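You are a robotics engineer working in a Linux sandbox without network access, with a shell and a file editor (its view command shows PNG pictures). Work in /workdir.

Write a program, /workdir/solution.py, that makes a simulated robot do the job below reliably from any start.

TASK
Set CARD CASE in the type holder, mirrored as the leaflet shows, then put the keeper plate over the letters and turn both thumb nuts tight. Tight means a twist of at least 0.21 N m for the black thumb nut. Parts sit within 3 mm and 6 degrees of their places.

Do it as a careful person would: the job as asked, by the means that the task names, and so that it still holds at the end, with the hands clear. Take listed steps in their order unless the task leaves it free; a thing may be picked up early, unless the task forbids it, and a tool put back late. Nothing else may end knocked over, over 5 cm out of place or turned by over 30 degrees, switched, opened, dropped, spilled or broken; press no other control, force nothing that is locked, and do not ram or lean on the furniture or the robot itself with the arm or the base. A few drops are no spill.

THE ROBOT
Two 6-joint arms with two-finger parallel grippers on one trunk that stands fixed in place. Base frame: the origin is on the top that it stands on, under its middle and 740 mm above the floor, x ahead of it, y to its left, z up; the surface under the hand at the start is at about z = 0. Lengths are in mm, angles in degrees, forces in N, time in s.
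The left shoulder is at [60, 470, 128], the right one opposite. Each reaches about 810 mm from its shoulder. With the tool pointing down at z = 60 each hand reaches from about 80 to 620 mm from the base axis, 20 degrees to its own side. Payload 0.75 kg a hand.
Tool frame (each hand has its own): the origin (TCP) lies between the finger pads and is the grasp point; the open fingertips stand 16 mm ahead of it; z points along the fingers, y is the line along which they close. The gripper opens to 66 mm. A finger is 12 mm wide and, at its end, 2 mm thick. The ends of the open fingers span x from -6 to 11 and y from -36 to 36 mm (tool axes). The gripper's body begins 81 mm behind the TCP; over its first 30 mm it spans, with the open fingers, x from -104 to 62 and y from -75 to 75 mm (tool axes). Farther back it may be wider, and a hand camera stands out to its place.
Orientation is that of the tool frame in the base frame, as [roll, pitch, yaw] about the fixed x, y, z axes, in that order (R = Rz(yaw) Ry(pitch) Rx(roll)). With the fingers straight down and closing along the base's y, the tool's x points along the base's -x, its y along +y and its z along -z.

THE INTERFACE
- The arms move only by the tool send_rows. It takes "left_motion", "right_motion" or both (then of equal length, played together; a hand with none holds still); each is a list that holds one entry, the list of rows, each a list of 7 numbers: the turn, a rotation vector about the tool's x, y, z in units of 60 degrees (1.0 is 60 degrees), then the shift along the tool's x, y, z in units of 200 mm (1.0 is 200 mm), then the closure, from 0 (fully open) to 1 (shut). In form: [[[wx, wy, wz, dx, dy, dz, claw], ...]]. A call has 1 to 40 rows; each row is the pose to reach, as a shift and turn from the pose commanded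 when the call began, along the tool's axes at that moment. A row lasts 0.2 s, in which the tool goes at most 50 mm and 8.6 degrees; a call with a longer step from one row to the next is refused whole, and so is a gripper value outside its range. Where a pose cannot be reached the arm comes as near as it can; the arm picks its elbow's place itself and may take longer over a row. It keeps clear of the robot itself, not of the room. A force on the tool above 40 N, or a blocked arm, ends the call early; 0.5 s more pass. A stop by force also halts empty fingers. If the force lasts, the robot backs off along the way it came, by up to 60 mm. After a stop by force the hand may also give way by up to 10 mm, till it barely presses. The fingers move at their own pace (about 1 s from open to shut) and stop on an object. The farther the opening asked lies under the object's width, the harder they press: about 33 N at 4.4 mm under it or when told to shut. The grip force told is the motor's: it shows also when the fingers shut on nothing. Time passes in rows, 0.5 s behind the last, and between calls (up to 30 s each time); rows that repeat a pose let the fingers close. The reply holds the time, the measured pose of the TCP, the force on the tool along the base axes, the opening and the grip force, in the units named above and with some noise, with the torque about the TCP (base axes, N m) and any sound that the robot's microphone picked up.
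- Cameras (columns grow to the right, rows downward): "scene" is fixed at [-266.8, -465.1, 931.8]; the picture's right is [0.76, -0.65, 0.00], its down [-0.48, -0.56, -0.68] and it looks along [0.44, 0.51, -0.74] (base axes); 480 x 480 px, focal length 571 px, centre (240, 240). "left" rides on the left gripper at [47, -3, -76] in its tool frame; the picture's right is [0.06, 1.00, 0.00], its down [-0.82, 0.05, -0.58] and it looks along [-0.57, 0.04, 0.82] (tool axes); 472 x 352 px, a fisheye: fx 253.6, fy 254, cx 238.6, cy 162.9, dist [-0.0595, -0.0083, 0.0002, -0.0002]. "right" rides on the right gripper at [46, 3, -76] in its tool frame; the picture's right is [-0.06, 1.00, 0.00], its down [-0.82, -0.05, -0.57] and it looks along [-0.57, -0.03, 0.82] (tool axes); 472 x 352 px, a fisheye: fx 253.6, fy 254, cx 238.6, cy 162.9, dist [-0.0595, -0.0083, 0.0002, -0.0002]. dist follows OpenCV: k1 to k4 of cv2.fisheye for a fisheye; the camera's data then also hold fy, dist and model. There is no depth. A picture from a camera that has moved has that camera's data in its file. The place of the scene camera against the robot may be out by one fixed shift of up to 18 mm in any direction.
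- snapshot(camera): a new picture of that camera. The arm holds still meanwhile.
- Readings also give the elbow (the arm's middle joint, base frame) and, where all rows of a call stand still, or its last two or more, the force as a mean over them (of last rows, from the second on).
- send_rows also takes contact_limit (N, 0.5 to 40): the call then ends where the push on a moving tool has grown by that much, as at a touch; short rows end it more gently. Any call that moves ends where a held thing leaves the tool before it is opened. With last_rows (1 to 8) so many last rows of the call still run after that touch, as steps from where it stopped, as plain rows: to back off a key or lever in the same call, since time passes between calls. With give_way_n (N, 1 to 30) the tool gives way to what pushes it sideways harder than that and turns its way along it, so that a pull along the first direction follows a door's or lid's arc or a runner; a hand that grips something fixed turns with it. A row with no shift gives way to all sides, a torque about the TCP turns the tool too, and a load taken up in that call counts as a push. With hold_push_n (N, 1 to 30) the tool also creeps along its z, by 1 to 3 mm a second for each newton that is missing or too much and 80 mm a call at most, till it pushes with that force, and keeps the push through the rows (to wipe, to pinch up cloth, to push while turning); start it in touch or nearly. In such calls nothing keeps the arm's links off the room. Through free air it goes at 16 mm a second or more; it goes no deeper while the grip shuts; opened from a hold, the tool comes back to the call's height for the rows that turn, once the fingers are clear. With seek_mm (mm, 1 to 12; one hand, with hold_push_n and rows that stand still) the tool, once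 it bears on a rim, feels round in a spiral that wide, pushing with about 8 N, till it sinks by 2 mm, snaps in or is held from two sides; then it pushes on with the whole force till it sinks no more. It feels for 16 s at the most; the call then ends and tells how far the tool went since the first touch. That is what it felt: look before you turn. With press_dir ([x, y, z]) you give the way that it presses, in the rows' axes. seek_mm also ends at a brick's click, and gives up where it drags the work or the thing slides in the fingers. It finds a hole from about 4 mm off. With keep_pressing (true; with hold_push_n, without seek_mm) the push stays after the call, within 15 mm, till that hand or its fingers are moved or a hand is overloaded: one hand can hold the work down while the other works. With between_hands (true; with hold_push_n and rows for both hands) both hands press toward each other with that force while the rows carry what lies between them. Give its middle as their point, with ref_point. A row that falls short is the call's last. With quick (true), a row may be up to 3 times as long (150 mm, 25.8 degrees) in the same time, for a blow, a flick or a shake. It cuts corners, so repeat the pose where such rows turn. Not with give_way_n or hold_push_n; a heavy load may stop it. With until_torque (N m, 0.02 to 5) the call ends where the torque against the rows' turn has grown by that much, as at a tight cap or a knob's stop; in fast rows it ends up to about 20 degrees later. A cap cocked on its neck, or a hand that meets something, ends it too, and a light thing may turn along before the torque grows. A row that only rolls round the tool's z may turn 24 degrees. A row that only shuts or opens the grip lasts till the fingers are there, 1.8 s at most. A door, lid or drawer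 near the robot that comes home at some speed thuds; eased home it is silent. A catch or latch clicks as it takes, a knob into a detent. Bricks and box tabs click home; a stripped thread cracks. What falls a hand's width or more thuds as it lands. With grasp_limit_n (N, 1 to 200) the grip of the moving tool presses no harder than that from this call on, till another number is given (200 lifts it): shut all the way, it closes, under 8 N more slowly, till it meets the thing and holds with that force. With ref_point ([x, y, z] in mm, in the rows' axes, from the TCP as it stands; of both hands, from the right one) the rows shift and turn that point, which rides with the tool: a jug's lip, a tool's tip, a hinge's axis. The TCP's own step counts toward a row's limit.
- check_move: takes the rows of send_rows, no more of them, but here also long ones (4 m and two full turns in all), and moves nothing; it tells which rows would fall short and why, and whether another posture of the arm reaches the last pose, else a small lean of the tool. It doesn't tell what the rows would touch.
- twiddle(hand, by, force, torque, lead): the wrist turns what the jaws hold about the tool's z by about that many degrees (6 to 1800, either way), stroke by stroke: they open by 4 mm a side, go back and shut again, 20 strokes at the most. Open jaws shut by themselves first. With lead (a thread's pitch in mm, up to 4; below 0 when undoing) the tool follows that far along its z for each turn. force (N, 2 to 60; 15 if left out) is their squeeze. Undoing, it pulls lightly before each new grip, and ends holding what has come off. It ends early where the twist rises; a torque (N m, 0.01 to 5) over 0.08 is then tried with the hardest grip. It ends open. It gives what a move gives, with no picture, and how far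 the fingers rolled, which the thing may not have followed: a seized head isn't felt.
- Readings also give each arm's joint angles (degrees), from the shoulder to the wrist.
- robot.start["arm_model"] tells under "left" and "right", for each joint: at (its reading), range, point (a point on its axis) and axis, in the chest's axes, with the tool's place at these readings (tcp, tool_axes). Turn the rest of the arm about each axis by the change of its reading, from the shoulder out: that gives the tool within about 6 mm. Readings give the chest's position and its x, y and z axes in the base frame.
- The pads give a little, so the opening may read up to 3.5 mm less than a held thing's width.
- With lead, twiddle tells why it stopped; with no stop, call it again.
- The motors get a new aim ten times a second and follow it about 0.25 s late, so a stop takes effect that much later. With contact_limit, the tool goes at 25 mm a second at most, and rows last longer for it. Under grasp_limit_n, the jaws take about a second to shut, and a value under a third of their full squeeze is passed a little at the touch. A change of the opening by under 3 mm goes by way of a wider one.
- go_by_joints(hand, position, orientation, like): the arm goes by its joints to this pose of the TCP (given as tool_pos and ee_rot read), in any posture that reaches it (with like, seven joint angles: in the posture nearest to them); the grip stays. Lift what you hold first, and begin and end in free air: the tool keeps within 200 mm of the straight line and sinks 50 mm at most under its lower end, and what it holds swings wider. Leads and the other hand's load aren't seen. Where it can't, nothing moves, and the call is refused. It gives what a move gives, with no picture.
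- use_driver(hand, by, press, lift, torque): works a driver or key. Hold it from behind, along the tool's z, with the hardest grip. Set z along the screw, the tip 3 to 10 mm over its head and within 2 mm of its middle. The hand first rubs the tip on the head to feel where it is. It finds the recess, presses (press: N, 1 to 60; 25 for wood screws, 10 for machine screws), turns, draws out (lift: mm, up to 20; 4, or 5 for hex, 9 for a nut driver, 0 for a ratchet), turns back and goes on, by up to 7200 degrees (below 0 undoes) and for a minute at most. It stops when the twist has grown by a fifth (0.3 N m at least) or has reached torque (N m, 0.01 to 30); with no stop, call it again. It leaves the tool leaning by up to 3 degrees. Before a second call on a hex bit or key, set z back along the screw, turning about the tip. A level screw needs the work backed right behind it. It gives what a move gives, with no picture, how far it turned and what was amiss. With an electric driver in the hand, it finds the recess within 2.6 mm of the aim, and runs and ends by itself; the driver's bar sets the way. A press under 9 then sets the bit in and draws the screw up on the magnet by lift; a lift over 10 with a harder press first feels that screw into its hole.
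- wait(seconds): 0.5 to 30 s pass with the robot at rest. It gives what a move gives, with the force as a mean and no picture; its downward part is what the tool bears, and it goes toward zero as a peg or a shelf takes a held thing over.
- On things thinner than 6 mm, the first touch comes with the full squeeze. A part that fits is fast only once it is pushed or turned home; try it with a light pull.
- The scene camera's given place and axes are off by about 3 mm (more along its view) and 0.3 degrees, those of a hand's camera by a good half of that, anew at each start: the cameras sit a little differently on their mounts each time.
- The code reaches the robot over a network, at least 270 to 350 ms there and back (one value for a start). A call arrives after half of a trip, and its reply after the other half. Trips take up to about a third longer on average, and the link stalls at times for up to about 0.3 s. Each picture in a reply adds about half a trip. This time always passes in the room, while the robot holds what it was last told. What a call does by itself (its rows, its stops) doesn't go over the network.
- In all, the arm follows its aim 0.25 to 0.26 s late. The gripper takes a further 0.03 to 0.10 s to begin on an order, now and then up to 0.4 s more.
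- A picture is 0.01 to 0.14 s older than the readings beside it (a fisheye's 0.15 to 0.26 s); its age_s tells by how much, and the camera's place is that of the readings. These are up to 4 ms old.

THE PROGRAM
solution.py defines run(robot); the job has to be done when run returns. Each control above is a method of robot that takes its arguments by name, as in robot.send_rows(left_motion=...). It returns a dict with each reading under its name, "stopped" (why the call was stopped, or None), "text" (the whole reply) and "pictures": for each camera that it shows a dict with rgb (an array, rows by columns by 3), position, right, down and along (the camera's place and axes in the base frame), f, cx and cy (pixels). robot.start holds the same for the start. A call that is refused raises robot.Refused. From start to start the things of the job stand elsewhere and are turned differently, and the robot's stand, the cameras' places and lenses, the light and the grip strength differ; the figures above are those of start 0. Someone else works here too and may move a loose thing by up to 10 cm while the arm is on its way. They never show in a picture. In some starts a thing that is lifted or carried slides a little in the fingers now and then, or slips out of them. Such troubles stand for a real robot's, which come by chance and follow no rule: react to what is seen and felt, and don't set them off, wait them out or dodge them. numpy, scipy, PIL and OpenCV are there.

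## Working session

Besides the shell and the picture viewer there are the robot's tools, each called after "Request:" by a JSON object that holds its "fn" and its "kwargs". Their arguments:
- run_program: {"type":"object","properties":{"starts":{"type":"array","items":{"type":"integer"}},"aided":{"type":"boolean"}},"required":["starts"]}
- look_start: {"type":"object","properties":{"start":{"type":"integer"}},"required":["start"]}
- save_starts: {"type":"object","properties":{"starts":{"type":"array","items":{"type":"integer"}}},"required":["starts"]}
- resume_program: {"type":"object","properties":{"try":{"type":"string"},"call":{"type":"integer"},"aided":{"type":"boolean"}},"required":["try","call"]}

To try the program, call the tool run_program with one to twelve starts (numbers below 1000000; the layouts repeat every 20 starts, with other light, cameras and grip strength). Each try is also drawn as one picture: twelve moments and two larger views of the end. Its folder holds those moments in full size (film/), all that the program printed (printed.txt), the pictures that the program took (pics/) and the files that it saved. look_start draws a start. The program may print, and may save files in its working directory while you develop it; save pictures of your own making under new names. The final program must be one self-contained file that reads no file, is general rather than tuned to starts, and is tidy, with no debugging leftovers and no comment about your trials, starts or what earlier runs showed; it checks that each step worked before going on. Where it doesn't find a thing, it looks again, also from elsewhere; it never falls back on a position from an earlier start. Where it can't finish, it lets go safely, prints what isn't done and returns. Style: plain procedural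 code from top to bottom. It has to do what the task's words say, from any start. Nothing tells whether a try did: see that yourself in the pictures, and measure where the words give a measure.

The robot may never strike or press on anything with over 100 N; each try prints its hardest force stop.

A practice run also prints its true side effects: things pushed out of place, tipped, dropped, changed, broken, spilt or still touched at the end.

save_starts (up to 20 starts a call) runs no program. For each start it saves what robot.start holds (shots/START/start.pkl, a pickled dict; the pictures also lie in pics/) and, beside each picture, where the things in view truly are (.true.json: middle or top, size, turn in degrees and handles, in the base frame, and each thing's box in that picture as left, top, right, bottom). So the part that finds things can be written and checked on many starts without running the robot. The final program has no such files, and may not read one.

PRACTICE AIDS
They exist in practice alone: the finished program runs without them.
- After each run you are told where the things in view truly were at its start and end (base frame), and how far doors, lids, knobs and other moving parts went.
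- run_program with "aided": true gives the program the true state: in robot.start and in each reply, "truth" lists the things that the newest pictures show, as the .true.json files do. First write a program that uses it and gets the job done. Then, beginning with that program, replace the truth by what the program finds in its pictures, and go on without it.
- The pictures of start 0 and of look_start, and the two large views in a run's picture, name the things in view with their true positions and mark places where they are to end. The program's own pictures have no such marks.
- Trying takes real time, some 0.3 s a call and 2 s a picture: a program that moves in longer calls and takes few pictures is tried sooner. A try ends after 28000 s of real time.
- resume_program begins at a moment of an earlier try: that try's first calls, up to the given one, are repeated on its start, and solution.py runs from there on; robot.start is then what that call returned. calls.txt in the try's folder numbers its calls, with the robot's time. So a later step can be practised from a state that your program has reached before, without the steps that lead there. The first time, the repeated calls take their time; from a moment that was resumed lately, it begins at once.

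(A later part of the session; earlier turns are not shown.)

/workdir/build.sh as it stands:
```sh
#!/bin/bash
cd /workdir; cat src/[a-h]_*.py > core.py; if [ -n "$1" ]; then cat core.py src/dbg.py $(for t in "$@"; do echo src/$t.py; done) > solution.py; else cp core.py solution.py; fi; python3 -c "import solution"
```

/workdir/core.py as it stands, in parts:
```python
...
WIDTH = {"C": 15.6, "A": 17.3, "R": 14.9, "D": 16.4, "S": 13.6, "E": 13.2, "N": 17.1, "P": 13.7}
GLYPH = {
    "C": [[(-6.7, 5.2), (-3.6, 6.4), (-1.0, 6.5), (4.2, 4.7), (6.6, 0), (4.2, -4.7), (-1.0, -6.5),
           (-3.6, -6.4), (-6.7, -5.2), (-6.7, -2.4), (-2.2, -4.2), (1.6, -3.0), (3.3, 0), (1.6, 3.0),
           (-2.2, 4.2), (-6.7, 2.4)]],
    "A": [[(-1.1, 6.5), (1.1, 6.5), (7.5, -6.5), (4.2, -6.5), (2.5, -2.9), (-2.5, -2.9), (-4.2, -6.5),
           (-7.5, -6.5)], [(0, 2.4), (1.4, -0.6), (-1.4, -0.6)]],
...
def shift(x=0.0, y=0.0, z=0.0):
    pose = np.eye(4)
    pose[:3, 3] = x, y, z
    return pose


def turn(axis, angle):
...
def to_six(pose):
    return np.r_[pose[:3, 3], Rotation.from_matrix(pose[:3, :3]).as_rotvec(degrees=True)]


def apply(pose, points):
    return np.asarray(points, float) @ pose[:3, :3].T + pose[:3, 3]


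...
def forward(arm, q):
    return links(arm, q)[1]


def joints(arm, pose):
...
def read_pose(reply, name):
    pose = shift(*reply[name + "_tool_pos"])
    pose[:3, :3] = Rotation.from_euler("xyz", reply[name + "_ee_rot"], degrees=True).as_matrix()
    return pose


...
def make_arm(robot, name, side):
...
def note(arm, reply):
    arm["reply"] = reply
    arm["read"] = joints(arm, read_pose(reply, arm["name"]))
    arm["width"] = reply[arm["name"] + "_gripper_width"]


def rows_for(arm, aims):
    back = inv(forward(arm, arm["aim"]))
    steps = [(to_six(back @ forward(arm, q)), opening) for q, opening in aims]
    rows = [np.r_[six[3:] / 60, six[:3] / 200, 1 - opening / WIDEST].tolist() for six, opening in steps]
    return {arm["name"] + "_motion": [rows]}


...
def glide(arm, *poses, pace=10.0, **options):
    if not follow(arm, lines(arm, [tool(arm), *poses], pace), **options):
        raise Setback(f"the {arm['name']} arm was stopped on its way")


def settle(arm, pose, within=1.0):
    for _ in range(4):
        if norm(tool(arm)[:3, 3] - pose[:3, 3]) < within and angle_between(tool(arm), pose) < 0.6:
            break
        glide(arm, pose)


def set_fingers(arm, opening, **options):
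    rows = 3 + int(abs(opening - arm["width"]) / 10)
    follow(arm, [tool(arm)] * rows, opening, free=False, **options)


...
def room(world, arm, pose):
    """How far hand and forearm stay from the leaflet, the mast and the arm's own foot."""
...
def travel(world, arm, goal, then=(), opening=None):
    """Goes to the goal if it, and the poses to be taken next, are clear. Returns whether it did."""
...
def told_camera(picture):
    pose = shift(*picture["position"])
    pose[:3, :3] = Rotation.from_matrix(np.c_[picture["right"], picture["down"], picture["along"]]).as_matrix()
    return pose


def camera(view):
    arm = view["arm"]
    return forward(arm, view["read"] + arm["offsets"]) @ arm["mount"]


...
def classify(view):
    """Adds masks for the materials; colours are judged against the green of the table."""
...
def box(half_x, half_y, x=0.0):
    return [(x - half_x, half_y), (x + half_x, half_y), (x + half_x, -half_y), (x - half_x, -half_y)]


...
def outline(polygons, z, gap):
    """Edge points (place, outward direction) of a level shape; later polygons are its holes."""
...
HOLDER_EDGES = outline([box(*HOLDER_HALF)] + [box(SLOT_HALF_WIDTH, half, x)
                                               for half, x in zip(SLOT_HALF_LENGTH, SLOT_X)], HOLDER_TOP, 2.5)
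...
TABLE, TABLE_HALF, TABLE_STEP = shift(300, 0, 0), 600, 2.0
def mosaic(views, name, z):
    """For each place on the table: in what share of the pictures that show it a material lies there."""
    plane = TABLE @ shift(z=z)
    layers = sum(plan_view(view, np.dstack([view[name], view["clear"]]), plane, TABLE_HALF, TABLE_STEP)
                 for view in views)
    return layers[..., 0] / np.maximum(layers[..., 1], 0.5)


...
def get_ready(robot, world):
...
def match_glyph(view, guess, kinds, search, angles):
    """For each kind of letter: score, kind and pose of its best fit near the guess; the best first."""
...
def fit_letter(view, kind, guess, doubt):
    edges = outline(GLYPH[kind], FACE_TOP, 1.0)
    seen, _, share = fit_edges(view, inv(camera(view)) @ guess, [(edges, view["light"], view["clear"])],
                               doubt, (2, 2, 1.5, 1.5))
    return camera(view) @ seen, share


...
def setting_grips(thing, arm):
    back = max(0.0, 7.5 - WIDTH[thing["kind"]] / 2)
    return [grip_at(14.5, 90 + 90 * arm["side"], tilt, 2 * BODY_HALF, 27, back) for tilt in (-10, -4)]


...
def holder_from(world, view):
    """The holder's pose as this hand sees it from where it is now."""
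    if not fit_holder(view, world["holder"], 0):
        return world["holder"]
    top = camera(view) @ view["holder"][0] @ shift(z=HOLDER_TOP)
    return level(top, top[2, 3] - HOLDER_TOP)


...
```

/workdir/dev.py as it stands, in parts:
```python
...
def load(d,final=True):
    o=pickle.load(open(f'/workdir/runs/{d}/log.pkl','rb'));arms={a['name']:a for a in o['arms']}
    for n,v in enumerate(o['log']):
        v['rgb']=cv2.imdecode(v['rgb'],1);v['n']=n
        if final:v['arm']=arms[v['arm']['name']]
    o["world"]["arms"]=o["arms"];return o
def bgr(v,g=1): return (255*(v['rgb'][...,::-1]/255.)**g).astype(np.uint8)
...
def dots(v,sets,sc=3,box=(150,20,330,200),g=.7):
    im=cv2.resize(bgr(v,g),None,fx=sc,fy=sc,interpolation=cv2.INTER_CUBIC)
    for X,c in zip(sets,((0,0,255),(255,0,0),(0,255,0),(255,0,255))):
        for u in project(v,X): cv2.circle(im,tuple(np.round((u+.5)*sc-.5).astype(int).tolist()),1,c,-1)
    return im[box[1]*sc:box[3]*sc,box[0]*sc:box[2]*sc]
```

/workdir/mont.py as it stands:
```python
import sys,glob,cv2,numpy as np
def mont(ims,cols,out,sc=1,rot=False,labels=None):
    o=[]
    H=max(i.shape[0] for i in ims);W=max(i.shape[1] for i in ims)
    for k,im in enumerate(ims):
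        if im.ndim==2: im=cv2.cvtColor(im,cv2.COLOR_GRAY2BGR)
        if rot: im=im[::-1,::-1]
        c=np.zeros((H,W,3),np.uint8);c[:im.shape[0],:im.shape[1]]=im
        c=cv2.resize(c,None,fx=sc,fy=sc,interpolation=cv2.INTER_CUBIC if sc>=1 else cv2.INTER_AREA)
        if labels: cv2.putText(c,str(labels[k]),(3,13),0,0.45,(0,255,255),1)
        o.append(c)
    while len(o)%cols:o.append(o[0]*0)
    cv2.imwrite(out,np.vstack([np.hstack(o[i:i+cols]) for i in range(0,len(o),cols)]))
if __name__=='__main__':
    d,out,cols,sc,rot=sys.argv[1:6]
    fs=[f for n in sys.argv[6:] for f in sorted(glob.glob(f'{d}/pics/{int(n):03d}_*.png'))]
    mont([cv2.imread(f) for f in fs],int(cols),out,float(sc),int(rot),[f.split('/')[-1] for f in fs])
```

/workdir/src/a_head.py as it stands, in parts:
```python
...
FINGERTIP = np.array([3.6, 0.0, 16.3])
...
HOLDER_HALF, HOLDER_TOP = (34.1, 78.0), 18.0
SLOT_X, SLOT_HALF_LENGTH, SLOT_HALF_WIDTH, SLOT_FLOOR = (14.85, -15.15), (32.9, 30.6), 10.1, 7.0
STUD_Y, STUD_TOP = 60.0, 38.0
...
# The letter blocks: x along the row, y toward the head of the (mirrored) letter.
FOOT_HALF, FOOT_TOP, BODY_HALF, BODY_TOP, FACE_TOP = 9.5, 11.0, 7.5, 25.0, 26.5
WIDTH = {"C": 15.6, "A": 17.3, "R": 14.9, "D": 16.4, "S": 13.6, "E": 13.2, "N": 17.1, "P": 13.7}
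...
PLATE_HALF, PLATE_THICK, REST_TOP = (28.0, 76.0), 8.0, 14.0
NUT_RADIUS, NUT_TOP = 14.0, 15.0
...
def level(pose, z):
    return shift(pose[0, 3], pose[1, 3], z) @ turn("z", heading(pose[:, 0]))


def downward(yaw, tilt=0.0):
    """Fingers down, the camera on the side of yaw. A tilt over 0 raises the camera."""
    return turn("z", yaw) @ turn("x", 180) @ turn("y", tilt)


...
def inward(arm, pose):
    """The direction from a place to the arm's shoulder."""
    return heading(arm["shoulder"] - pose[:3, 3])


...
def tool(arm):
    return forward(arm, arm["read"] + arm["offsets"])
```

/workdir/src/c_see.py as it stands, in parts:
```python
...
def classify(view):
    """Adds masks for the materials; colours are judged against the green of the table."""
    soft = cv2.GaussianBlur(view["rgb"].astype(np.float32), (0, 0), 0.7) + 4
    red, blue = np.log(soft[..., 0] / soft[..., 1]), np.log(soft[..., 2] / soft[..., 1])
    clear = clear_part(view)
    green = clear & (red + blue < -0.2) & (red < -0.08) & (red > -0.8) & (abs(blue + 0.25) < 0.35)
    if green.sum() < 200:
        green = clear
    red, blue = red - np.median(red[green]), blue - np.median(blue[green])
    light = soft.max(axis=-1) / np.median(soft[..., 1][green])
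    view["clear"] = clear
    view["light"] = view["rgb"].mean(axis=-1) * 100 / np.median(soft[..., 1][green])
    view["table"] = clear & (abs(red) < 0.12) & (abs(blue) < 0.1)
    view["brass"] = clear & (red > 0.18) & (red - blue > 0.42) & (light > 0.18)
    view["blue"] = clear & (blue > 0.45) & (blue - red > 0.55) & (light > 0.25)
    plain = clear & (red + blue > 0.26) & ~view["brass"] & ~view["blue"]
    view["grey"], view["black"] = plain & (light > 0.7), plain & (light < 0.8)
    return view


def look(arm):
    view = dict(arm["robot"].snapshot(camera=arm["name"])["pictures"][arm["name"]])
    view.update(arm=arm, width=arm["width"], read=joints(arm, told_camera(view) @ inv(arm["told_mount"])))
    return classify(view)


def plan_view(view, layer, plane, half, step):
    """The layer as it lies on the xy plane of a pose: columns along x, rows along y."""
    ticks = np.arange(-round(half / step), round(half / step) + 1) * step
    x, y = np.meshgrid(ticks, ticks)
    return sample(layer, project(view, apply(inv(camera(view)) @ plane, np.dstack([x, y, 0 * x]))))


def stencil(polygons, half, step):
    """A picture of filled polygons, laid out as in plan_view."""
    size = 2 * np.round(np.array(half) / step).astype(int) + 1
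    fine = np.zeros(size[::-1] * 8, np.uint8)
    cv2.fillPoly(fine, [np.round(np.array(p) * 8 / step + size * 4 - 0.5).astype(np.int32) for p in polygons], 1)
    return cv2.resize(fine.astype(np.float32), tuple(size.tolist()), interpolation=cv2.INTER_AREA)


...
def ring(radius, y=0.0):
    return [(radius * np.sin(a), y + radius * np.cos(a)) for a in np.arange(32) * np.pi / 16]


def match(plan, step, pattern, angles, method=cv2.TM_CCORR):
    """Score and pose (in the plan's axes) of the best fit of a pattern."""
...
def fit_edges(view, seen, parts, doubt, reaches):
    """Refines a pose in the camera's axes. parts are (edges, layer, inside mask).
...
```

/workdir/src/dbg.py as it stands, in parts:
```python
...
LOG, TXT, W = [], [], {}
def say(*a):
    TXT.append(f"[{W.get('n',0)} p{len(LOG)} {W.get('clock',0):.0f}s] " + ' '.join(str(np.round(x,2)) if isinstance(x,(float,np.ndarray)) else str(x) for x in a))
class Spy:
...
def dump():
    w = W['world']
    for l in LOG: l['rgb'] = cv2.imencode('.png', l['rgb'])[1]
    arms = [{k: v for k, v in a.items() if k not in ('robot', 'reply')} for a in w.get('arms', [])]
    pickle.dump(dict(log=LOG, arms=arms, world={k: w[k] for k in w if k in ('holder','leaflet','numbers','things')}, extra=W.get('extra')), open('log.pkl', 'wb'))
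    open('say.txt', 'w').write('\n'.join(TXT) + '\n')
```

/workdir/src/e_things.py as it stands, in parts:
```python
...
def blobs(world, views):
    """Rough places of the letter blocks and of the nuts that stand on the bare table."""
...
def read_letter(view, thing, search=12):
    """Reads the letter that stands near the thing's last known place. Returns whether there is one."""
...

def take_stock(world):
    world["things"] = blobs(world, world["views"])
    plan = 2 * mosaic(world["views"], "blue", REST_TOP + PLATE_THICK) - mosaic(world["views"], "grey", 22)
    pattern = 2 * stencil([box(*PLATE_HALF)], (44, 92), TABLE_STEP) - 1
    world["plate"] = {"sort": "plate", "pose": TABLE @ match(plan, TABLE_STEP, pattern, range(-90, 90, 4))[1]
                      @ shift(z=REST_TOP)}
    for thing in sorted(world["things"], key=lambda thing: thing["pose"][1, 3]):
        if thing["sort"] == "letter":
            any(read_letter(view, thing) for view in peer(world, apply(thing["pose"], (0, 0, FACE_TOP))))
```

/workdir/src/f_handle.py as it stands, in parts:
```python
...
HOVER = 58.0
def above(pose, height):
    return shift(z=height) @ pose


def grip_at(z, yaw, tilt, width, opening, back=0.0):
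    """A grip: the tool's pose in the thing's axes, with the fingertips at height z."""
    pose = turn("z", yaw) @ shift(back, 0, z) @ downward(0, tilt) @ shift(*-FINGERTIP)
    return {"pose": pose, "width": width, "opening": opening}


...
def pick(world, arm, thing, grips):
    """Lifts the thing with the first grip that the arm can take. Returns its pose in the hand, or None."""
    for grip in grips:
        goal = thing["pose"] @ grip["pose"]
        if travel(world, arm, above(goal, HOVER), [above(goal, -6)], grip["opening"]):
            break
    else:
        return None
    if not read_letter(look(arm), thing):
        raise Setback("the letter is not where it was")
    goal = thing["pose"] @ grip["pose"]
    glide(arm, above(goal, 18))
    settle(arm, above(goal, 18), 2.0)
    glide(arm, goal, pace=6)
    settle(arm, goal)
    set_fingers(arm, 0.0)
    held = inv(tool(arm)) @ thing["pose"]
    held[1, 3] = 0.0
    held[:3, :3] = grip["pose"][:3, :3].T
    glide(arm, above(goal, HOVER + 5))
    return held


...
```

View /workdir/v/a.png

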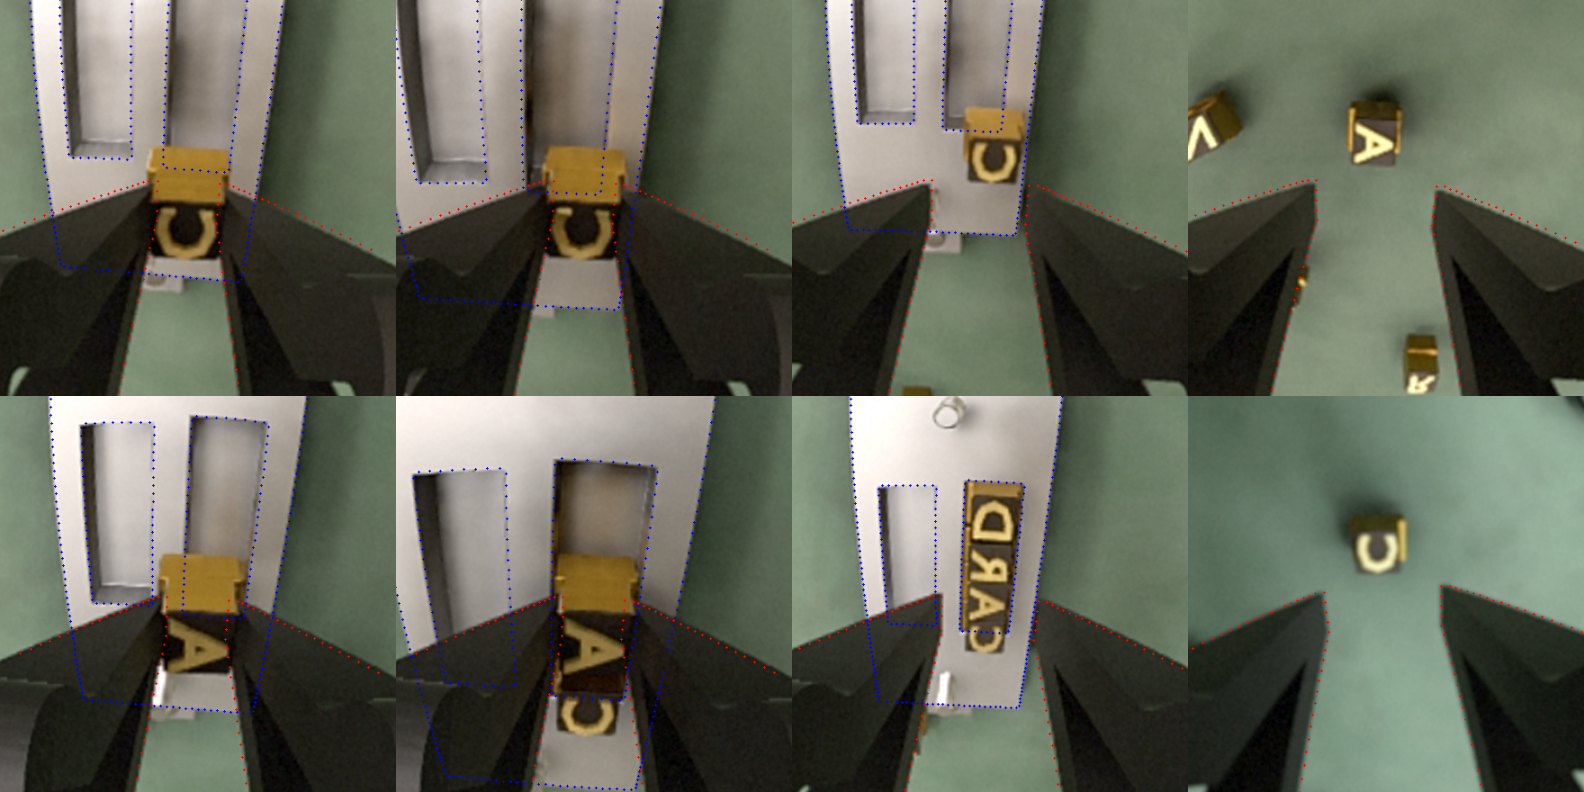

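```bash
cd /workdir && python3 -c "
from dev import *
ims=[]
for s,ns in ((7,((36,'C'),(37,'C'),(41,'A'),(45,'R'))),(3,((37,'A'),(38,'A'),(44,'R'),(48,'D')))):
    o=load(f'011_start{s}')
    for n,k in ns:
        v=classify(o['log'][n]);a=v['arm'];T=camera(v)@inv(a['mount']);held=inv(setting_grips({'kind':k},a)[0]['pose'])
        sc,_,p=match_glyph(v,T@held,[k],8,range(-6,7,2))[0];p,sh=fit_letter(v,k,p,(2,2,2,.1,.1,2))
        H=holder_from(o['world'],v)
        print(s,n,round(sc,2),round(sh,2),to_six(inv(T@held)@p),to_six(inv(H)@p@turn('z',90)),to_six(inv(o['world']['holder'])@H),v['share'])
        E=outline([box(WIDTH[k]/2,9.5)],0,1.5)[:,:3]
        ims.append(dots(v,[apply(inv(camera(v))@p,np.vstack([E,outline(GLYPH[k],26.5,1)[:,:3]])),apply(inv(camera(v))@H,HOLDER_EDGES[:,:3])],4,(190,60,290,165)))
mont(ims,4,'v/a.png',1)
"
```

```text
7 36 0.44 0.53 [ 1.67 -0.09 -1.95  0.   -0.   -0.36] [ 13.32 -22.89  38.12   0.04   3.37  -0.51] [ 0.33  0.22 -0.39  0.    0.   -0.03] 0.4129032258064516
7 37 0.47 0.48 [ 1.11  0.06 -1.25 -0.   -0.   -1.9 ] [ 19.95 -27.1   17.59  -1.68   0.64  -2.  ] [ 0.6   0.38 -0.41  0.    0.    0.07] 0.38064516129032255
7 41 0.91 0.71 [ 1.78  0.18  0.27 -0.   -0.01 -1.45] [15.23 -4.9   5.55  6.26  1.46 -1.52] [0.48 0.3  0.1  0.   0.   0.06] 0.35161290322580646
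7 45 0.88 0.67 [ 1.04  0.12 -1.43 -0.    0.01 -1.57] [15.18  9.68  4.65  0.18  1.39 -1.34] [ 0.4   0.3  -0.08  0.    0.   -0.03] 0.2838709677419355
3 37 0.65 0.57 [-1.37  0.46  0.68  0.   -0.    3.49] [10.58 -6.54 40.66 -0.16  2.89  3.07] [-0.4   0.07 -0.    0.    0.    0.08] 0.5
3 38 0.9 0.67 [-0.92  0.48  0.23 -0.   -0.    0.35] [14.94 -3.21  5.78 -0.09  1.02  0.52] [-0.17 -0.17  0.23  0.    0.    0.06] 0.3774193548387097
3 44 0.87 0.61 [ 0.13  0.46 -1.09 -0.01 -0.   -0.81] [14.77 12.61  5.86  0.12  0.97 -0.43] [-0.31 -0.38  0.11  0.    0.   -0.03] 0.3548387096774194
3 48 0.69 0.44 [-3.24  0.54 -1.61 -0.    0.    1.66] [14.77 21.1  16.03 -1.02  0.82  1.67] [ 0.07 -0.28 -0.01  0.    0.   -0.01] 0.36129032258064514
```

View /workdir/v/a.png

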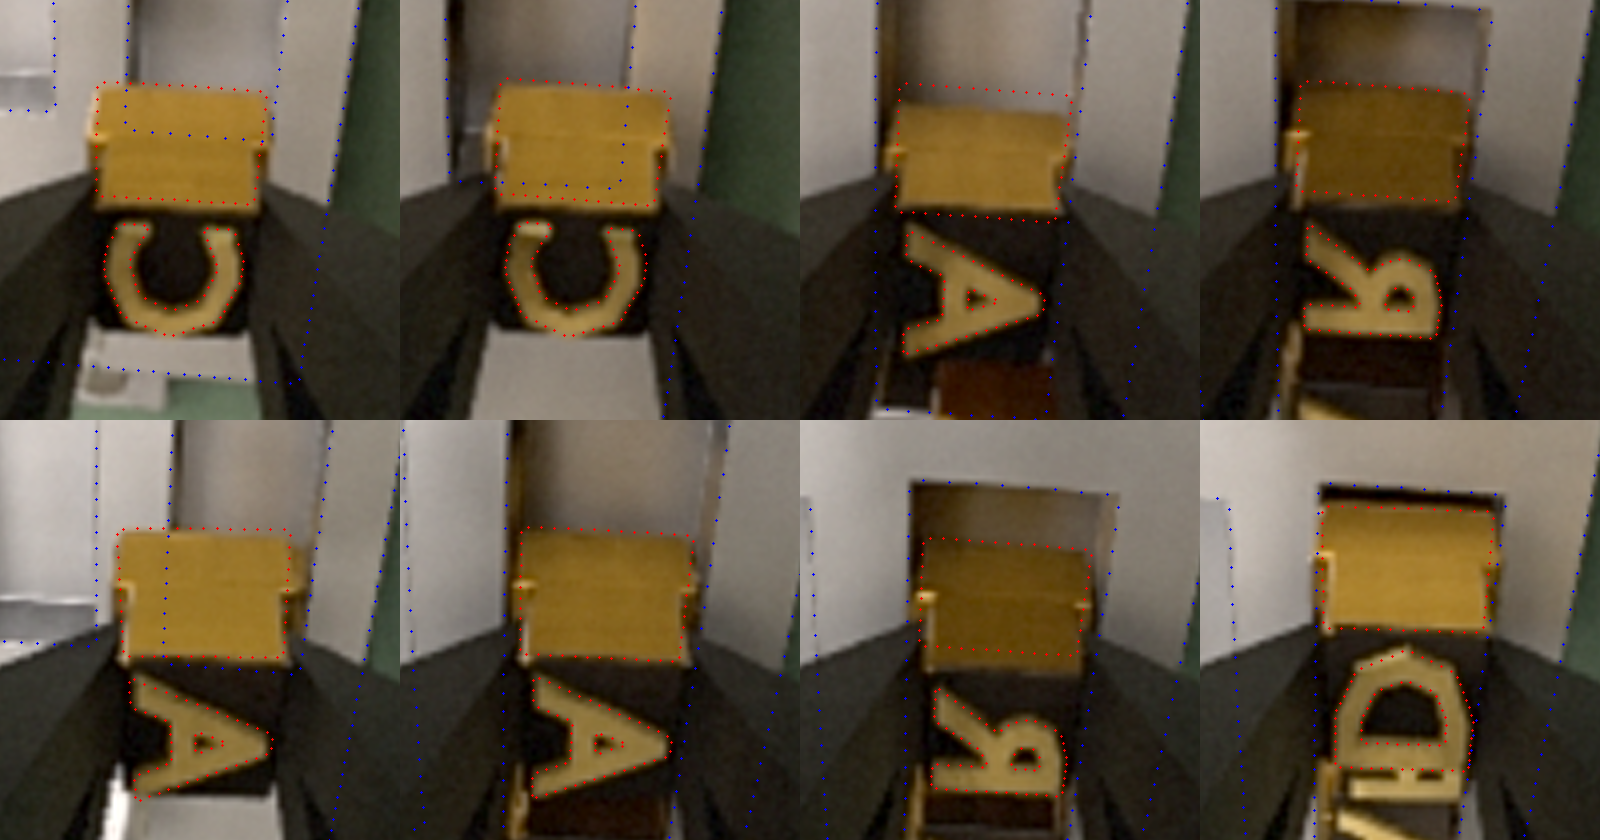

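```bash
cd /workdir && python3 -c "
from dev import *
for s in (7,3):
  d=pickle.load(open(f'shots/{s}/start.pkl','rb'))
  for h in ('left','right'):
    print(h,to_six(inv(read_pose(d,h))@told_camera(d['pictures'][h])))
    M=np.array([to_six(inv(read_pose(l[3],h))@told_camera(l[2]['pictures'][h])) for l in pickle.load(open(f'runs/005_start{s}/log.pkl','rb')) if l[1]==h])
    print(M.mean(0),M.std(0))
o=load('011_start7')
for n,k in ((37,'C'),(41,'A'),(45,'R')):
    v=classify(o['log'][n]);a=v['arm'];T=camera(v)@inv(a['mount']);held=inv(setting_grips({'kind':k},a)[0]['pose'])
    H=holder_from(o['world'],v);print(to_six(inv(H)@T@held@turn('z',90)),held[:3,3],to_six(a['told_mount']),forward(a,v['read'])[:3,3])
"; sed -n '135,140p;159,163p' runs/011_start7/calls.txt | cut -c1-300
```

```text
left [ 45.12  -3.09 -76.07 -28.17 -26.48  83.6 ]
[ 45.97  -2.23 -76.05 -28.1  -26.41  83.56] [0.73 0.98 0.29 0.04 0.05 0.03]
right [ 45.84   2.53 -76.62 -26.9  -28.47  90.18]
[ 46.5    2.53 -76.55 -26.92 -28.51  90.13] [0.4  0.3  0.15 0.04 0.04 0.04]
left [ 47.84  -2.52 -75.79 -28.   -26.44  83.62]
[ 46.6   -3.3  -75.96 -28.07 -26.48  83.6 ] [0.7  1.06 0.28 0.07 0.07 0.04]
right [ 46.72   2.79 -76.48 -26.77 -28.46  90.16]
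[ 46.44   3.03 -76.57 -26.85 -28.47  90.21] [0.37 0.37 0.18 0.06 0.08 0.04]
[ 19.91 -25.95  18.8   -1.67   0.67  -0.11] [ 6.12 -0.   30.58] [ 45.12  -3.09 -76.07 -28.17 -26.48  83.6 ] [250.75  20.57  46.88]
[15.05 -3.1   5.49  6.29  1.38 -0.07] [ 6.12 -0.   30.58] [ 45.12  -3.09 -76.07 -28.17 -26.48  83.6 ] [246.89  38.97  33.8 ]
[15.09 10.72  6.08  0.19  1.39  0.24] [ 6.07 -0.   30.59] [ 45.12  -3.09 -76.07 -28.17 -26.48  83.6 ] [246.3   56.49  34.51]
135 257.1 s send_rows
136 259.7 s send_rows
137 262.5 s send_rows
138 262.8 s snapshot
139 265.6 s send_rows
140 267.3 s send_rows
159 303.9 s send_rows
160 306.6 s send_rows
161 308.6 s send_rows
162 308.9 s snapshot
163 311.1 s send_rows
```

```bash
cd /workdir && python3 -c "
from dev import *
o=load('011_start7')
for n in (37,41,45):
    v=o['log'][n];M=np.c_[v['right'],v['down'],v['along']];print(v['position'],M.T.round(4).tolist(),abs(M.T@M-np.eye(3)).max())
for s in (7,):
  for h,sg in (('left',1),('right',-1)):
    arm=dict(shoulder=np.array([60,470*sg,128.]))
    for l in [l for l in pickle.load(open(f'runs/005_start{s}/log.pkl','rb')) if l[1]==h][:12]:
        q=np.array(l[3][h+'_joint angles'])[[0,1,3,4,5,6]]*(np.array([-1,1,1,-1,1,-1]) if sg>0 else 1)
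        F=forward(arm,q);P=read_pose(l[3],h);C=told_camera(l[2]['pictures'][h])
        print(l[3]['clock'],P[:3,3],'pos-fk',P[:3,3]-F[:3,3],'cam-fk',C[:3,3]-apply(F,(46.5,-2.8*sg,-76.3)))
"
```

```text
[247.9  80.  112.4] [[0.9996, 0.0148, 0.025], [-0.008, -0.6865, 0.7271], [0.0279, -0.727, -0.6861]] 4.4200000000049755e-05
[244.4  88.8 106.9] [[0.9997, 0.0158, 0.0187], [0.0007, -0.7801, 0.6257], [0.0245, -0.6255, -0.7798]] 7.479999999999931e-05
[244.2 113.7 102. ] [[0.9998, 0.0162, 0.0125], [0.0027, -0.7103, 0.7039], [0.0202, -0.7038, -0.7102]] 0.00012652000000001884
8.8 [232.9  59.7  74.1] pos-fk [-0.11 -0.09  0.3 ] cam-fk [ 1.3  -0.72 -0.08]
12.5 [191.9  48.3 102.8] pos-fk [0.56 0.37 0.12] cam-fk [ 1.92 -0.44 -0.26]
15.7 [239.2  87.9  89.2] pos-fk [-0.19 -0.63  0.1 ] cam-fk [ 1.13 -0.99 -0.2 ]
21.5 [220.9  81.1  89.3] pos-fk [ 0.4  -0.05  0.03] cam-fk [ 1.64 -0.63  0.03]
27.0 [234.3 131.3 129.1] pos-fk [-0.05 -0.14 -0.47] cam-fk [ 1.26 -0.68 -0.65]
29.4 [221.3 101.5 111.1] pos-fk [ 0.4  -0.33  0.19] cam-fk [ 1.46 -0.79 -0.17]
32.9 [221.5  35.1 131.1] pos-fk [-0.03 -0.05 -0.27] cam-fk [ 1.35 -0.55 -0.47]
36.8 [211.4  29.1 137.2] pos-fk [ 0.28  0.22 -0.32] cam-fk [ 1.65 -0.16 -0.53]
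41.5 [231.2  68.   69.3] pos-fk [-0.11 -0.03 -0.32] cam-fk [ 1.55 -0.52 -0.66]
45.6 [253.4  60.9  91.2] pos-fk [-0.14  0.24 -0.55] cam-fk [ 1.03 -0.53 -0.78]
49.9 [225.   88.3  81.8] pos-fk [ 0.06 -0.18  0.08] cam-fk [ 1.12 -0.94 -0.05]
53.1 [200.2  58.4  73.2] pos-fk [ 0.41 -0.34  0.19] cam-fk [ 1.64 -0.76 -0.28]
117.1 [235.5  18.1 140.9] pos-fk [0.21 0.11 0.06] cam-fk [ 0.41 -0.39 -0.01]
121.8 [225.4  26.6  86.2] pos-fk [ 0.23  0.03 -0.  ] cam-fk [ 1.01 -0.62  0.41]
126.8 [191.4  15.2 104.4] pos-fk [ 0.14 -0.01  0.33] cam-fk [ 0.29 -0.01  0.53]
131.2 [194.9  21.9 127.6] pos-fk [-0.04 -0.18 -0.11] cam-fk [ 0.46 -0.42  0.14]
135.2 [220.8  11.3 106.2] pos-fk [-0.06 -0.09  0.2 ] cam-fk [ 0.27 -0.28  0.61]
139.7 [184.   36.4 117.9] pos-fk [-0.25  0.11 -0.03] cam-fk [ 0.2  -0.3   0.18]
144.4 [204.1 -29.5 118.2] pos-fk [-0.05  0.13  0.03] cam-fk [ 0.16 -0.03  0.24]
148.5 [194.6  30.2 139.3] pos-fk [-0.33  0.14 -0.42] cam-fk [ 0.06 -0.15 -0.24]
153.0 [280.4 -40.2 137.2] pos-fk [-0.54  0.09 -0.41] cam-fk [-0.26 -0.09  0.02]
158.1 [191.4  41.  138.3] pos-fk [ 0.15  0.16 -0.2 ] cam-fk [ 0.35 -0.13  0.1 ]
162.6 [215.7  47.5 110.5] pos-fk [-0.01  0.26  0.46] cam-fk [ 0.22 -0.48  0.64]
165.7 [268.3  15.  133. ] pos-fk [-0.02  0.3  -0.1 ] cam-fk [ 0.47 -0.15  0.23]
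```

```bash
cd /workdir && python3 - <<'EOF'
s=open('src/c_see.py').read()
s=s.replace('''read=joints(arm, told_camera(view) @ inv(arm["told_mount"])))''','''read=arm["read"])''')
open('src/c_see.py','w').write(s)
EOF
./build.sh; python3 -c "
from dev import *
ims=[]
for s,ids in ((0,(34,35,41,42,40)),):
  d=pickle.load(open(f'shots/{s}/start.pkl','rb'));L=pickle.load(open(f'runs/006_start{s}/log.pkl','rb'))
  class R: start=d
  arm=make_arm(R,'right',-1);arm['offsets']=np.array([0.36,-.55,0,-.59,.14,4.53])
  for i in ids:
    l=L[i];v=dict(l[2]['pictures']['right'],arm=arm,width=66,read=joints(arm,read_pose(l[3],'right')));classify(v);t=l[0]
    if 'plate' in t['name']:
        g=shift(*t['centre'][:2],14)@turn('z',t['yaw']+90);lay=v['rgb'][...,2]*1.-v['rgb'][...,0]
        seen,_,sh=fit_edges(v,inv(camera(v))@g,[(outline([box(28,76)],8,2),lay,v['blue'])],(5,5,3,1,1,3),(8,6,4,3,2,2));P=camera(v)@seen;print(sh,to_six(inv(g)@P))
        im=plan_view(v,bgr(v,.7),P@shift(z=8),80,.2)[:,240:560].astype(np.uint8)
        for x in range(-30,31,5):
            for y in range(-75,76,5): cv2.circle(im,(160+x*5,400+y*5),1,(0,0,255),-1)
        ims.append(im)
    else:
        im=plan_view(v,bgr(v,.4),shift(*t['centre'][:2],15),26,.2).astype(np.uint8);ims.append(im);print(camera(v)[:3,3]-t['centre'])
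mont(ims[:2]+[np.vstack(ims[2:])],3,'v/a.png')
"
```

```text
0.8605769230769231 [ 0.21 -0.4   1.15  0.32 -0.28 -0.44]
0.8846153846153846 [ 0.43 -0.27  1.06 -0.1  -0.21 -0.43]
[-10.99  -0.65 129.17]
[-10.99  -0.65 129.17]
[-29.38 -40.69 120.3 ]
```

View /workdir/v/a.png

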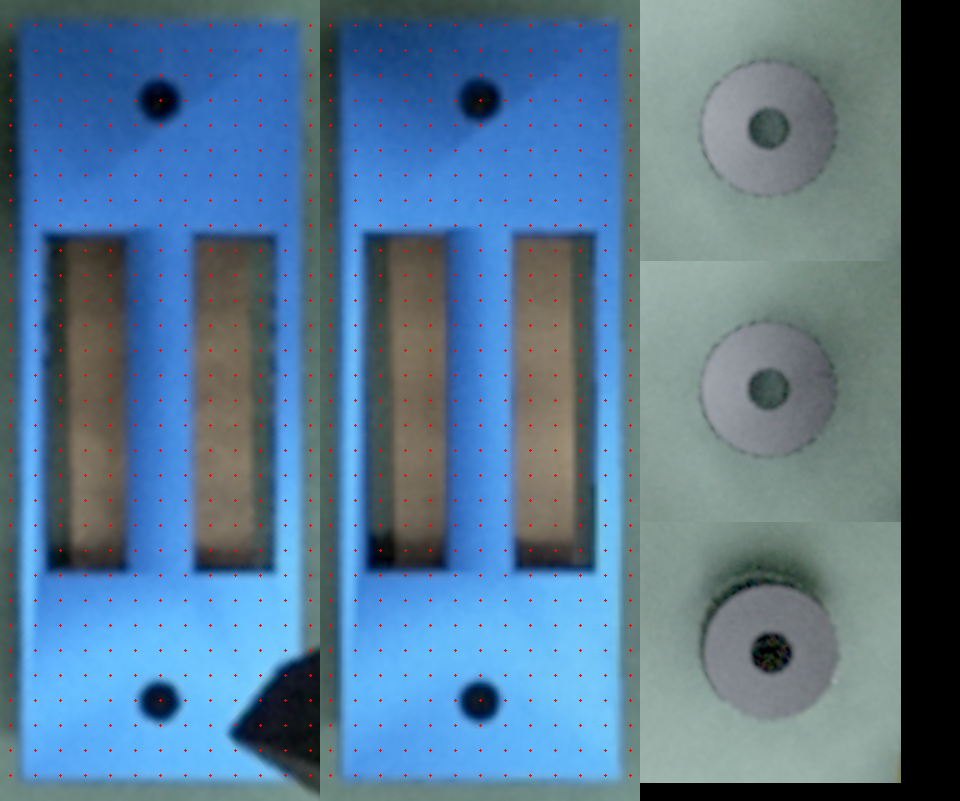

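```bash
cd /workdir && python3 - <<'EOF'
s=open('src/a_head.py').read()
s=s.replace("10.1, 7.0","10.1, 6.0").replace("9.5, 11.0, 7.5","9.5, 12.0, 7.5")
open('src/a_head.py','w').write(s)
s=open('src/c_see.py').read()
s=s.replace('''    view["table"] =''','''    view["pale"] = 100 * np.clip(red + blue, 0, 0.5)
    view["bluish"] = (1.0 * view["rgb"][..., 2] - view["rgb"][..., 0]) * 100 / np.median(soft[..., 1][green])
    view["table"] =''')
open('src/c_see.py','w').write(s)
s=open('src/e_things.py').read()
s=s.replace('''def take_stock''','''PLATE_EDGES = outline([box(*PLATE_HALF), box(8.4, 34, 15), box(8.4, 34, -15), ring(4.4, STUD_Y), ring(4.4, -STUD_Y)],
                      PLATE_THICK, 2.0)


def turned_away(view, pose, edges):
    """Which edge points belong to sides that the camera doesn't see."""
    return np.sum((edges[:, :3] - (inv(pose) @ camera(view))[:3, 3]) * edges[:, 6:], axis=1) > 0


def fit_plate(view, guess, doubt):
    seen, _, share = fit_edges(view, inv(camera(view)) @ guess, [(PLATE_EDGES, view["bluish"], view["blue"])],
                               doubt, (12, 8, 5, 3, 2, 2))
    return camera(view) @ seen, share


def locate_plate(view, plate, search=25):
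    plan = plan_view(view, 1.0 * view["blue"] - view["table"], plate["pose"] @ shift(z=PLATE_THICK), search + 95, 2.0)
    guess = plate["pose"] @ match(plan, 2.0, 2 * stencil([box(*PLATE_HALF)], (44, 92), 2.0) - 1, range(-12, 13, 2))[1]
    pose, share = fit_plate(view, guess, (4, 4, 1.5, 0.5, 0.5, 3))
    say("plate", share, to_six(inv(plate["pose"]) @ pose))
    if share > 0.4:
        plate["pose"] = level(pose, pose[2, 3])
    return share > 0.4


def fit_nut(view, guess, search):
    plan = plan_view(view, 1.0 * (view["black"] | view["grey"]) - view["table"] - view["brass"],
                     guess @ shift(z=NUT_TOP - 4), search + 20, 1.0)
    guess = guess @ match(plan, 1.0, 2 * stencil([ring(NUT_RADIUS + 1)], (20, 20), 1.0) - 1, [0])[1]
    edges = outline([ring(NUT_RADIUS - 0.2)], NUT_TOP, 1.4)
    edges[~turned_away(view, guess, edges), 2] = 6.0
    seen, _, share = fit_edges(view, inv(camera(view)) @ guess, [(edges, view["pale"], view["clear"])],
                               (3, 3, 0.01, 0.01, 0.01, 0.01), (6, 4, 3, 3))
    return camera(view) @ seen, share


def locate_nut(view, nut, search=15):
    pose, share = fit_nut(view, nut["pose"], search)
    say("nut", share, to_six(inv(nut["pose"]) @ pose))
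    if share > 0.3:
        nut["pose"] = pose
    return share > 0.3


def locate(view, thing):
    return {"letter": read_letter, "plate": locate_plate, "nut": locate_nut}[thing["sort"]](view, thing)


def take_stock''')
open('src/e_things.py','w').write(s)
s=open('src/f_handle.py').read()
s=s.replace("if not read_letter(look(arm), thing):","if not locate(look(arm), thing):").replace("14.5","16.0")
open('src/f_handle.py','w').write(s)
EOF
cat > src/t3.py <<'EOF'
def truth(name, p):
    t = min([t for t in W['truth'] if name in t['name']], key=lambda t: norm(np.array(t['centre'][:2]) - p[:2, 3]), default=None)
    say('TRUTH', t and (t['centre'], t['yaw'], t['tilt'], t['foot_top_z']))
def extra(reply):
    return {k: v for k, v in reply.items() if not k.startswith(('left_', 'right_', 'chest')) and k not in ('text', 'truth', 'pictures', 'clock')}
def seek(arm, **kw):
    reply = arm['robot'].send_rows(**rows_for(arm, [(arm['aim'], arm['opening'])] * 5), **kw)
    note(arm, reply); arm['aim'] = arm['read']; say('seek', extra(reply))
def run(robot):
    world = W['world'] = {}
    try:
        get_ready(Spy(robot), world)
        say('holder', world['numbers'][:3])
        world["things"] = blobs(world, world["views"])
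        plan = 2 * mosaic(world["views"], "blue", REST_TOP + PLATE_THICK) - mosaic(world["views"], "grey", 22)
        pattern = 2 * stencil([box(*PLATE_HALF)], (44, 92), TABLE_STEP) - 1
        plate = world["plate"] = {"sort": "plate", "pose": TABLE @ match(plan, TABLE_STEP, pattern, range(-90, 90, 4))[1] @ shift(z=REST_TOP)}
        arm = world['arms'][1]
        seat = world['holder'] @ shift(z=HOLDER_TOP)
        grips = [grip_at(2.0, yaw, tilt, 56, 66) for tilt in (-10, -20, 0, -30, 10) for yaw in (90, -90)
                 if room(world, arm, above(seat @ grip_at(2.0, -90, tilt, 56, 66)['pose'], 60)) > 10]
        held = pick(world, arm, plate, grips)
        if inv(held)[1, 0] > 0: held = held @ turn('z', 180)
        say('held', arm['width'], to_six(inv(held)))
        def tell(tag):
            say(tag, to_six(inv(seat) @ tool(arm) @ held), np.array(arm["reply"][arm["name"] + "_wrist_force"]), np.array(arm["reply"][arm["name"] + "_torque"]), arm["width"])
        v = look(arm); p, sh = fit_plate(v, tool(arm) @ held, (1, 4, 3, 4, 2, 1)); say('inhand', sh, to_six(inv(tool(arm) @ held) @ p)); held = inv(tool(arm)) @ p
        assert travel(world, arm, seat @ shift(-45, 0, 60) @ inv(held)) or travel(world, arm, seat @ shift(45, 0, 60) @ inv(held))
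        v = look(arm); p, sh = fit_plate(v, tool(arm) @ held, (1, 4, 3, 4, 2, 1)); say('inhand', sh, to_six(inv(tool(arm) @ held) @ p)); held = inv(tool(arm)) @ p
        H = holder_from(world, v); say('holder', v['share'], to_six(inv(world['holder']) @ H)); seat = H @ shift(z=HOLDER_TOP)
        glide(arm, seat @ shift(z=40) @ inv(held), seat @ shift(z=24) @ inv(held))
        settle(arm, seat @ shift(z=22.5) @ inv(held), 0.5); tell('over'); look(arm); truth('keeper', seat)
        glide(arm, seat @ shift(z=16) @ inv(held), pace=2, free=False); tell('press')
        if (inv(seat) @ tool(arm) @ held)[2, 3] > 17.5:
            seek(arm, hold_push_n=6, seek_mm=4); tell('seek')
        look(arm); truth('keeper', seat)
        here = inv(seat) @ tool(arm) @ held
        glide(arm, above(tool(arm), -here[2, 3]), pace=2, free=False); tell('down')
        set_fingers(arm, 66); glide(arm, above(tool(arm), HOVER)); look(arm); truth('keeper', seat)
        plate['pose'] = seat
        for nut, side in zip(sorted([t for t in world['things'] if t['sort'] == 'nut'][:2], key=lambda t: t['pose'][1, 3]), (-1, 1)):
            arm = world['arms'][side < 0]
            seat = world['holder'] @ shift(0, side * STUD_Y, HOLDER_TOP + PLATE_THICK)
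            grips = [grip_at(6.5, inward(arm, nut['pose']) + yaw, 0, 28, 42, FINGERTIP[0]) for yaw in (0, 45, -45, 90, -90)]
            held = pick(world, arm, nut, grips)
            if held is None: say('nut out of reach'); continue
            v = look(arm); p, sh = fit_nut(v, tool(arm) @ held, 8); say('inhand', arm['width'], sh, held[:3, 3], (inv(tool(arm)) @ p)[:3, 3])
            held = shift(*held[:3, 3]) @ inv(downward(inward(arm, seat)))
            assert travel(world, arm, seat @ shift(z=45) @ inv(held))
            v = look(arm); H = holder_from(world, v); say('holder', v['share'], to_six(inv(world['holder']) @ H))
            p, sh = fit_plate(v, plate['pose'], (2, 2, 2, 1, 1, 1)); say('plate', sh, to_six(inv(world['holder']) @ p))
            seat = level(p, p[2, 3]) @ shift(0, side * STUD_Y, PLATE_THICK)
            glide(arm, seat @ shift(z=15) @ inv(held)); settle(arm, seat @ shift(z=15) @ inv(held), 0.6); tell('over')
            glide(arm, seat @ shift(z=7) @ inv(held), pace=2, free=False); tell('press'); look(arm); truth('nut', seat)
            if side > 0:
                seek(arm, hold_push_n=6, seek_mm=4); tell('seek'); look(arm); truth('nut', seat)
            for k in range(5):
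                reply = arm['robot'].twiddle(hand=arm['name'], by=(360, 1080, 1080, 1080, 1080)[k], lead=1.25, torque=0.3)
                note(arm, reply); arm['aim'] = arm['read']; arm['opening'] = arm['width']
                say(extra(reply)); tell('twiddle'); look(arm); truth('nut', seat)
                if reply['stopped'] or 'twist' in str(extra(reply)): break
            glide(arm, above(tool(arm), HOVER)); look(arm); truth('nut', seat)
    except Exception:
        say(traceback.format_exc()); print(TXT[-1][-100:])
    dump()
EOF
./build.sh t3
```

```text
(no output)
```

Request:
{"fn": "run_program", "kwargs": {"starts": [0,7,11], "aided": true}}

```text
start 0: the program ran to its end; ended at 725 s after 132 calls; force stops 0; side effects: none; picture: runs/012_start0/film.png
truly, at the start (base frame, mm): brass letter c block middle [128.0, 160.0, 13.0], turned -141.0 degrees; brass letter a block middle [102.0, 69.0, 13.0], turned 142.0 degrees; brass letter r block middle [188.0, 445.0, 13.0], turned 13.0 degrees; brass letter d block middle [123.0, -121.0, 13.0], turned 70.0 degrees; brass letter c block middle [319.0, 71.0, 13.0], turned 107.0 degrees; brass letter a block middle [300.0, -9.0, 13.0], turned -175.0 degrees; brass letter s block middle [175.0, -43.0, 13.0], turned -72.0 degrees; brass letter e block middle [233.0, 368.0, 13.0], turned -156.0 degrees; blue keeper plate middle [268.0, -257.0, 18.0], turned -4.0 degrees; black thumb nut middle [260.0, -46.0, 8.0], turned -177.0 degrees; black thumb nut middle [329.0, 252.0, 8.0], turned 96.0 degrees; brass letter n block middle [310.0, 335.0, 13.0], turned -94.0 degrees; plate rest middle [268.0, -257.0, 7.0], turned -95.0 degrees; leaflet middle [489.0, 102.0, 133.0], turned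 -94.0 degrees; brass letter p block middle [215.0, -125.0, 13.0], turned -85.0 degrees
truly, at the end (base frame, mm): brass letter c block middle [128.0, 160.0, 13.0], turned -141.0 degrees; brass letter a block middle [102.0, 69.0, 13.0], turned 142.0 degrees; brass letter r block middle [188.0, 445.0, 13.0], turned 13.0 degrees; brass letter d block middle [123.0, -121.0, 13.0], turned 70.0 degrees; brass letter c block middle [319.0, 71.0, 13.0], turned 107.0 degrees; brass letter a block middle [300.0, -9.0, 13.0], turned -175.0 degrees; brass letter s block middle [175.0, -43.0, 13.0], turned -72.0 degrees; brass letter e block middle [233.0, 368.0, 13.0], turned -156.0 degrees; blue keeper plate middle [229.0, 99.0, 22.0], turned 90.0 degrees; black thumb nut middle [230.0, 40.0, 40.0], turned -54.0 degrees; black thumb nut middle [230.0, 160.0, 40.0], turned -9.0 degrees; brass letter n block middle [310.0, 335.0, 13.0], turned -94.0 degrees; leaflet middle [489.0, 102.0, 133.0], turned -94.0 degrees; brass letter p block middle [215.0, -125.0, 13.0], turned -85.0 degrees; plate rest middle [268.0, -257.0, 7.0], turned -95.0 degrees
 {arm['name']} arm was stopped on its way")
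<run_path>.Setback: the left arm was stopped on its way

start 7: the program ran to its end; ended at 565 s after 141 calls; force stops 0; side effects: none; picture: runs/012_start7/film.png
truly, at the start (base frame, mm): brass letter c block middle [183.0, 190.0, 13.0], turned 101.0 degrees; brass letter a block middle [279.0, 231.0, 13.0], turned 153.0 degrees; brass letter r block middle [162.0, 259.0, 13.0], turned 59.0 degrees; brass letter d block middle [117.0, 51.0, 13.0], turned 170.0 degrees; brass letter c block middle [275.0, -132.0, 13.0], turned -154.0 degrees; brass letter a block middle [170.0, -174.0, 13.0], turned 76.0 degrees; brass letter s block middle [75.0, 93.0, 13.0], turned 28.0 degrees; brass letter e block middle [234.0, 296.0, 13.0], turned -171.0 degrees; blue keeper plate middle [134.0, -296.0, 18.0], turned 33.0 degrees; black thumb nut middle [181.0, -101.0, 8.0], turned 112.0 degrees; black thumb nut middle [339.0, 82.0, 8.0], turned 145.0 degrees; leaflet middle [504.0, 62.0, 133.0], turned -95.0 degrees; brass letter n block middle [310.0, 285.0, 13.0], turned -94.0 degrees; brass letter p block middle [215.0, -175.0, 13.0], turned -85.0 degrees; plate rest middle [134.0, -296.0, 7.0], turned -58.0 degrees
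truly, at the end (base frame, mm): brass letter c block middle [183.0, 190.0, 13.0], turned 101.0 degrees; brass letter a block middle [279.0, 231.0, 13.0], turned 153.0 degrees; brass letter r block middle [162.0, 259.0, 13.0], turned 59.0 degrees; brass letter d block middle [117.0, 51.0, 13.0], turned 170.0 degrees; brass letter c block middle [275.0, -132.0, 13.0], turned -154.0 degrees; brass letter a block middle [170.0, -174.0, 13.0], turned 76.0 degrees; brass letter s block middle [75.0, 93.0, 13.0], turned 28.0 degrees; brass letter e block middle [234.0, 296.0, 13.0], turned -171.0 degrees; blue keeper plate middle [230.0, 51.0, 22.0], turned 90.0 degrees; black thumb nut middle [230.0, -10.0, 40.0], turned -162.0 degrees; black thumb nut middle [230.0, 110.0, 34.0], turned 109.0 degrees; leaflet middle [504.0, 62.0, 133.0], turned -95.0 degrees; brass letter p block middle [215.0, -175.0, 13.0], turned -85.0 degrees; plate rest middle [134.0, -296.0, 7.0], turned -58.0 degrees

start 11: the program ran to its end; ended at 132 s after 64 calls; force stops 0; side effects: none; picture: runs/012_start11/film.png
truly, at the start (base frame, mm): brass letter c block middle [190.0, 10.0, 13.0], turned -155.0 degrees; brass letter a block middle [175.0, 199.0, 13.0], turned 67.0 degrees; brass letter r block middle [82.0, 134.0, 13.0], turned 155.0 degrees; brass letter d block middle [41.0, 110.0, 13.0], turned 42.0 degrees; brass letter c block middle [82.0, -151.0, 13.0], turned 111.0 degrees; brass letter a block middle [191.0, -143.0, 13.0], turned -150.0 degrees; brass letter s block middle [147.0, -121.0, 13.0], turned 173.0 degrees; brass letter e block middle [74.0, 52.0, 13.0], turned -48.0 degrees; blue keeper plate middle [134.0, -352.0, 18.0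], turned -9.0 degrees; black thumb nut middle [185.0, 327.0, 8.0], turned -152.0 degrees; black thumb nut middle [164.0, -240.0, 8.0], turned 38.0 degrees; leaflet middle [408.0, -134.0, 133.0], turned -80.0 degrees; brass letter n block middle [210.0, 235.0, 13.0], turned -94.0 degrees; plate rest middle [134.0, -352.0, 7.0], turned -100.0 degrees; brass letter p block middle [115.0, -225.0, 13.0], turned -85.0 degrees
truly, at the end (base frame, mm): brass letter c block middle [190.0, 10.0, 13.0], turned -155.0 degrees; brass letter a block middle [175.0, 199.0, 13.0], turned 67.0 degrees; brass letter r block middle [82.0, 134.0, 13.0], turned 155.0 degrees; brass letter d block middle [41.0, 110.0, 13.0], turned 42.0 degrees; brass letter c block middle [82.0, -151.0, 13.0], turned 111.0 degrees; brass letter a block middle [191.0, -143.0, 13.0], turned -150.0 degrees; brass letter s block middle [147.0, -121.0, 13.0], turned 173.0 degrees; brass letter e block middle [74.0, 52.0, 13.0], turned -48.0 degrees; blue keeper plate middle [134.0, -352.0, 18.0], turned -9.0 degrees; black thumb nut middle [185.0, 327.0, 8.0], turned -152.0 degrees; black thumb nut middle [164.0, -240.0, 8.0], turned 38.0 degrees; brass letter p block middle [115.0, -225.0, 13.0], turned -85.0 degrees; brass letter n block middle [210.0, 235.0, 13.0], turned -94.0 degrees; leaflet middle [408.0, -134.0, 133.0], turned -80.0 degrees; plate rest middle [134.0, -352.0, 7.0], turned -100.0 degrees
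a.ndim)
numpy.linalg.LinAlgError: 0-dimensional array given. Array must be at least two-dimensional
```

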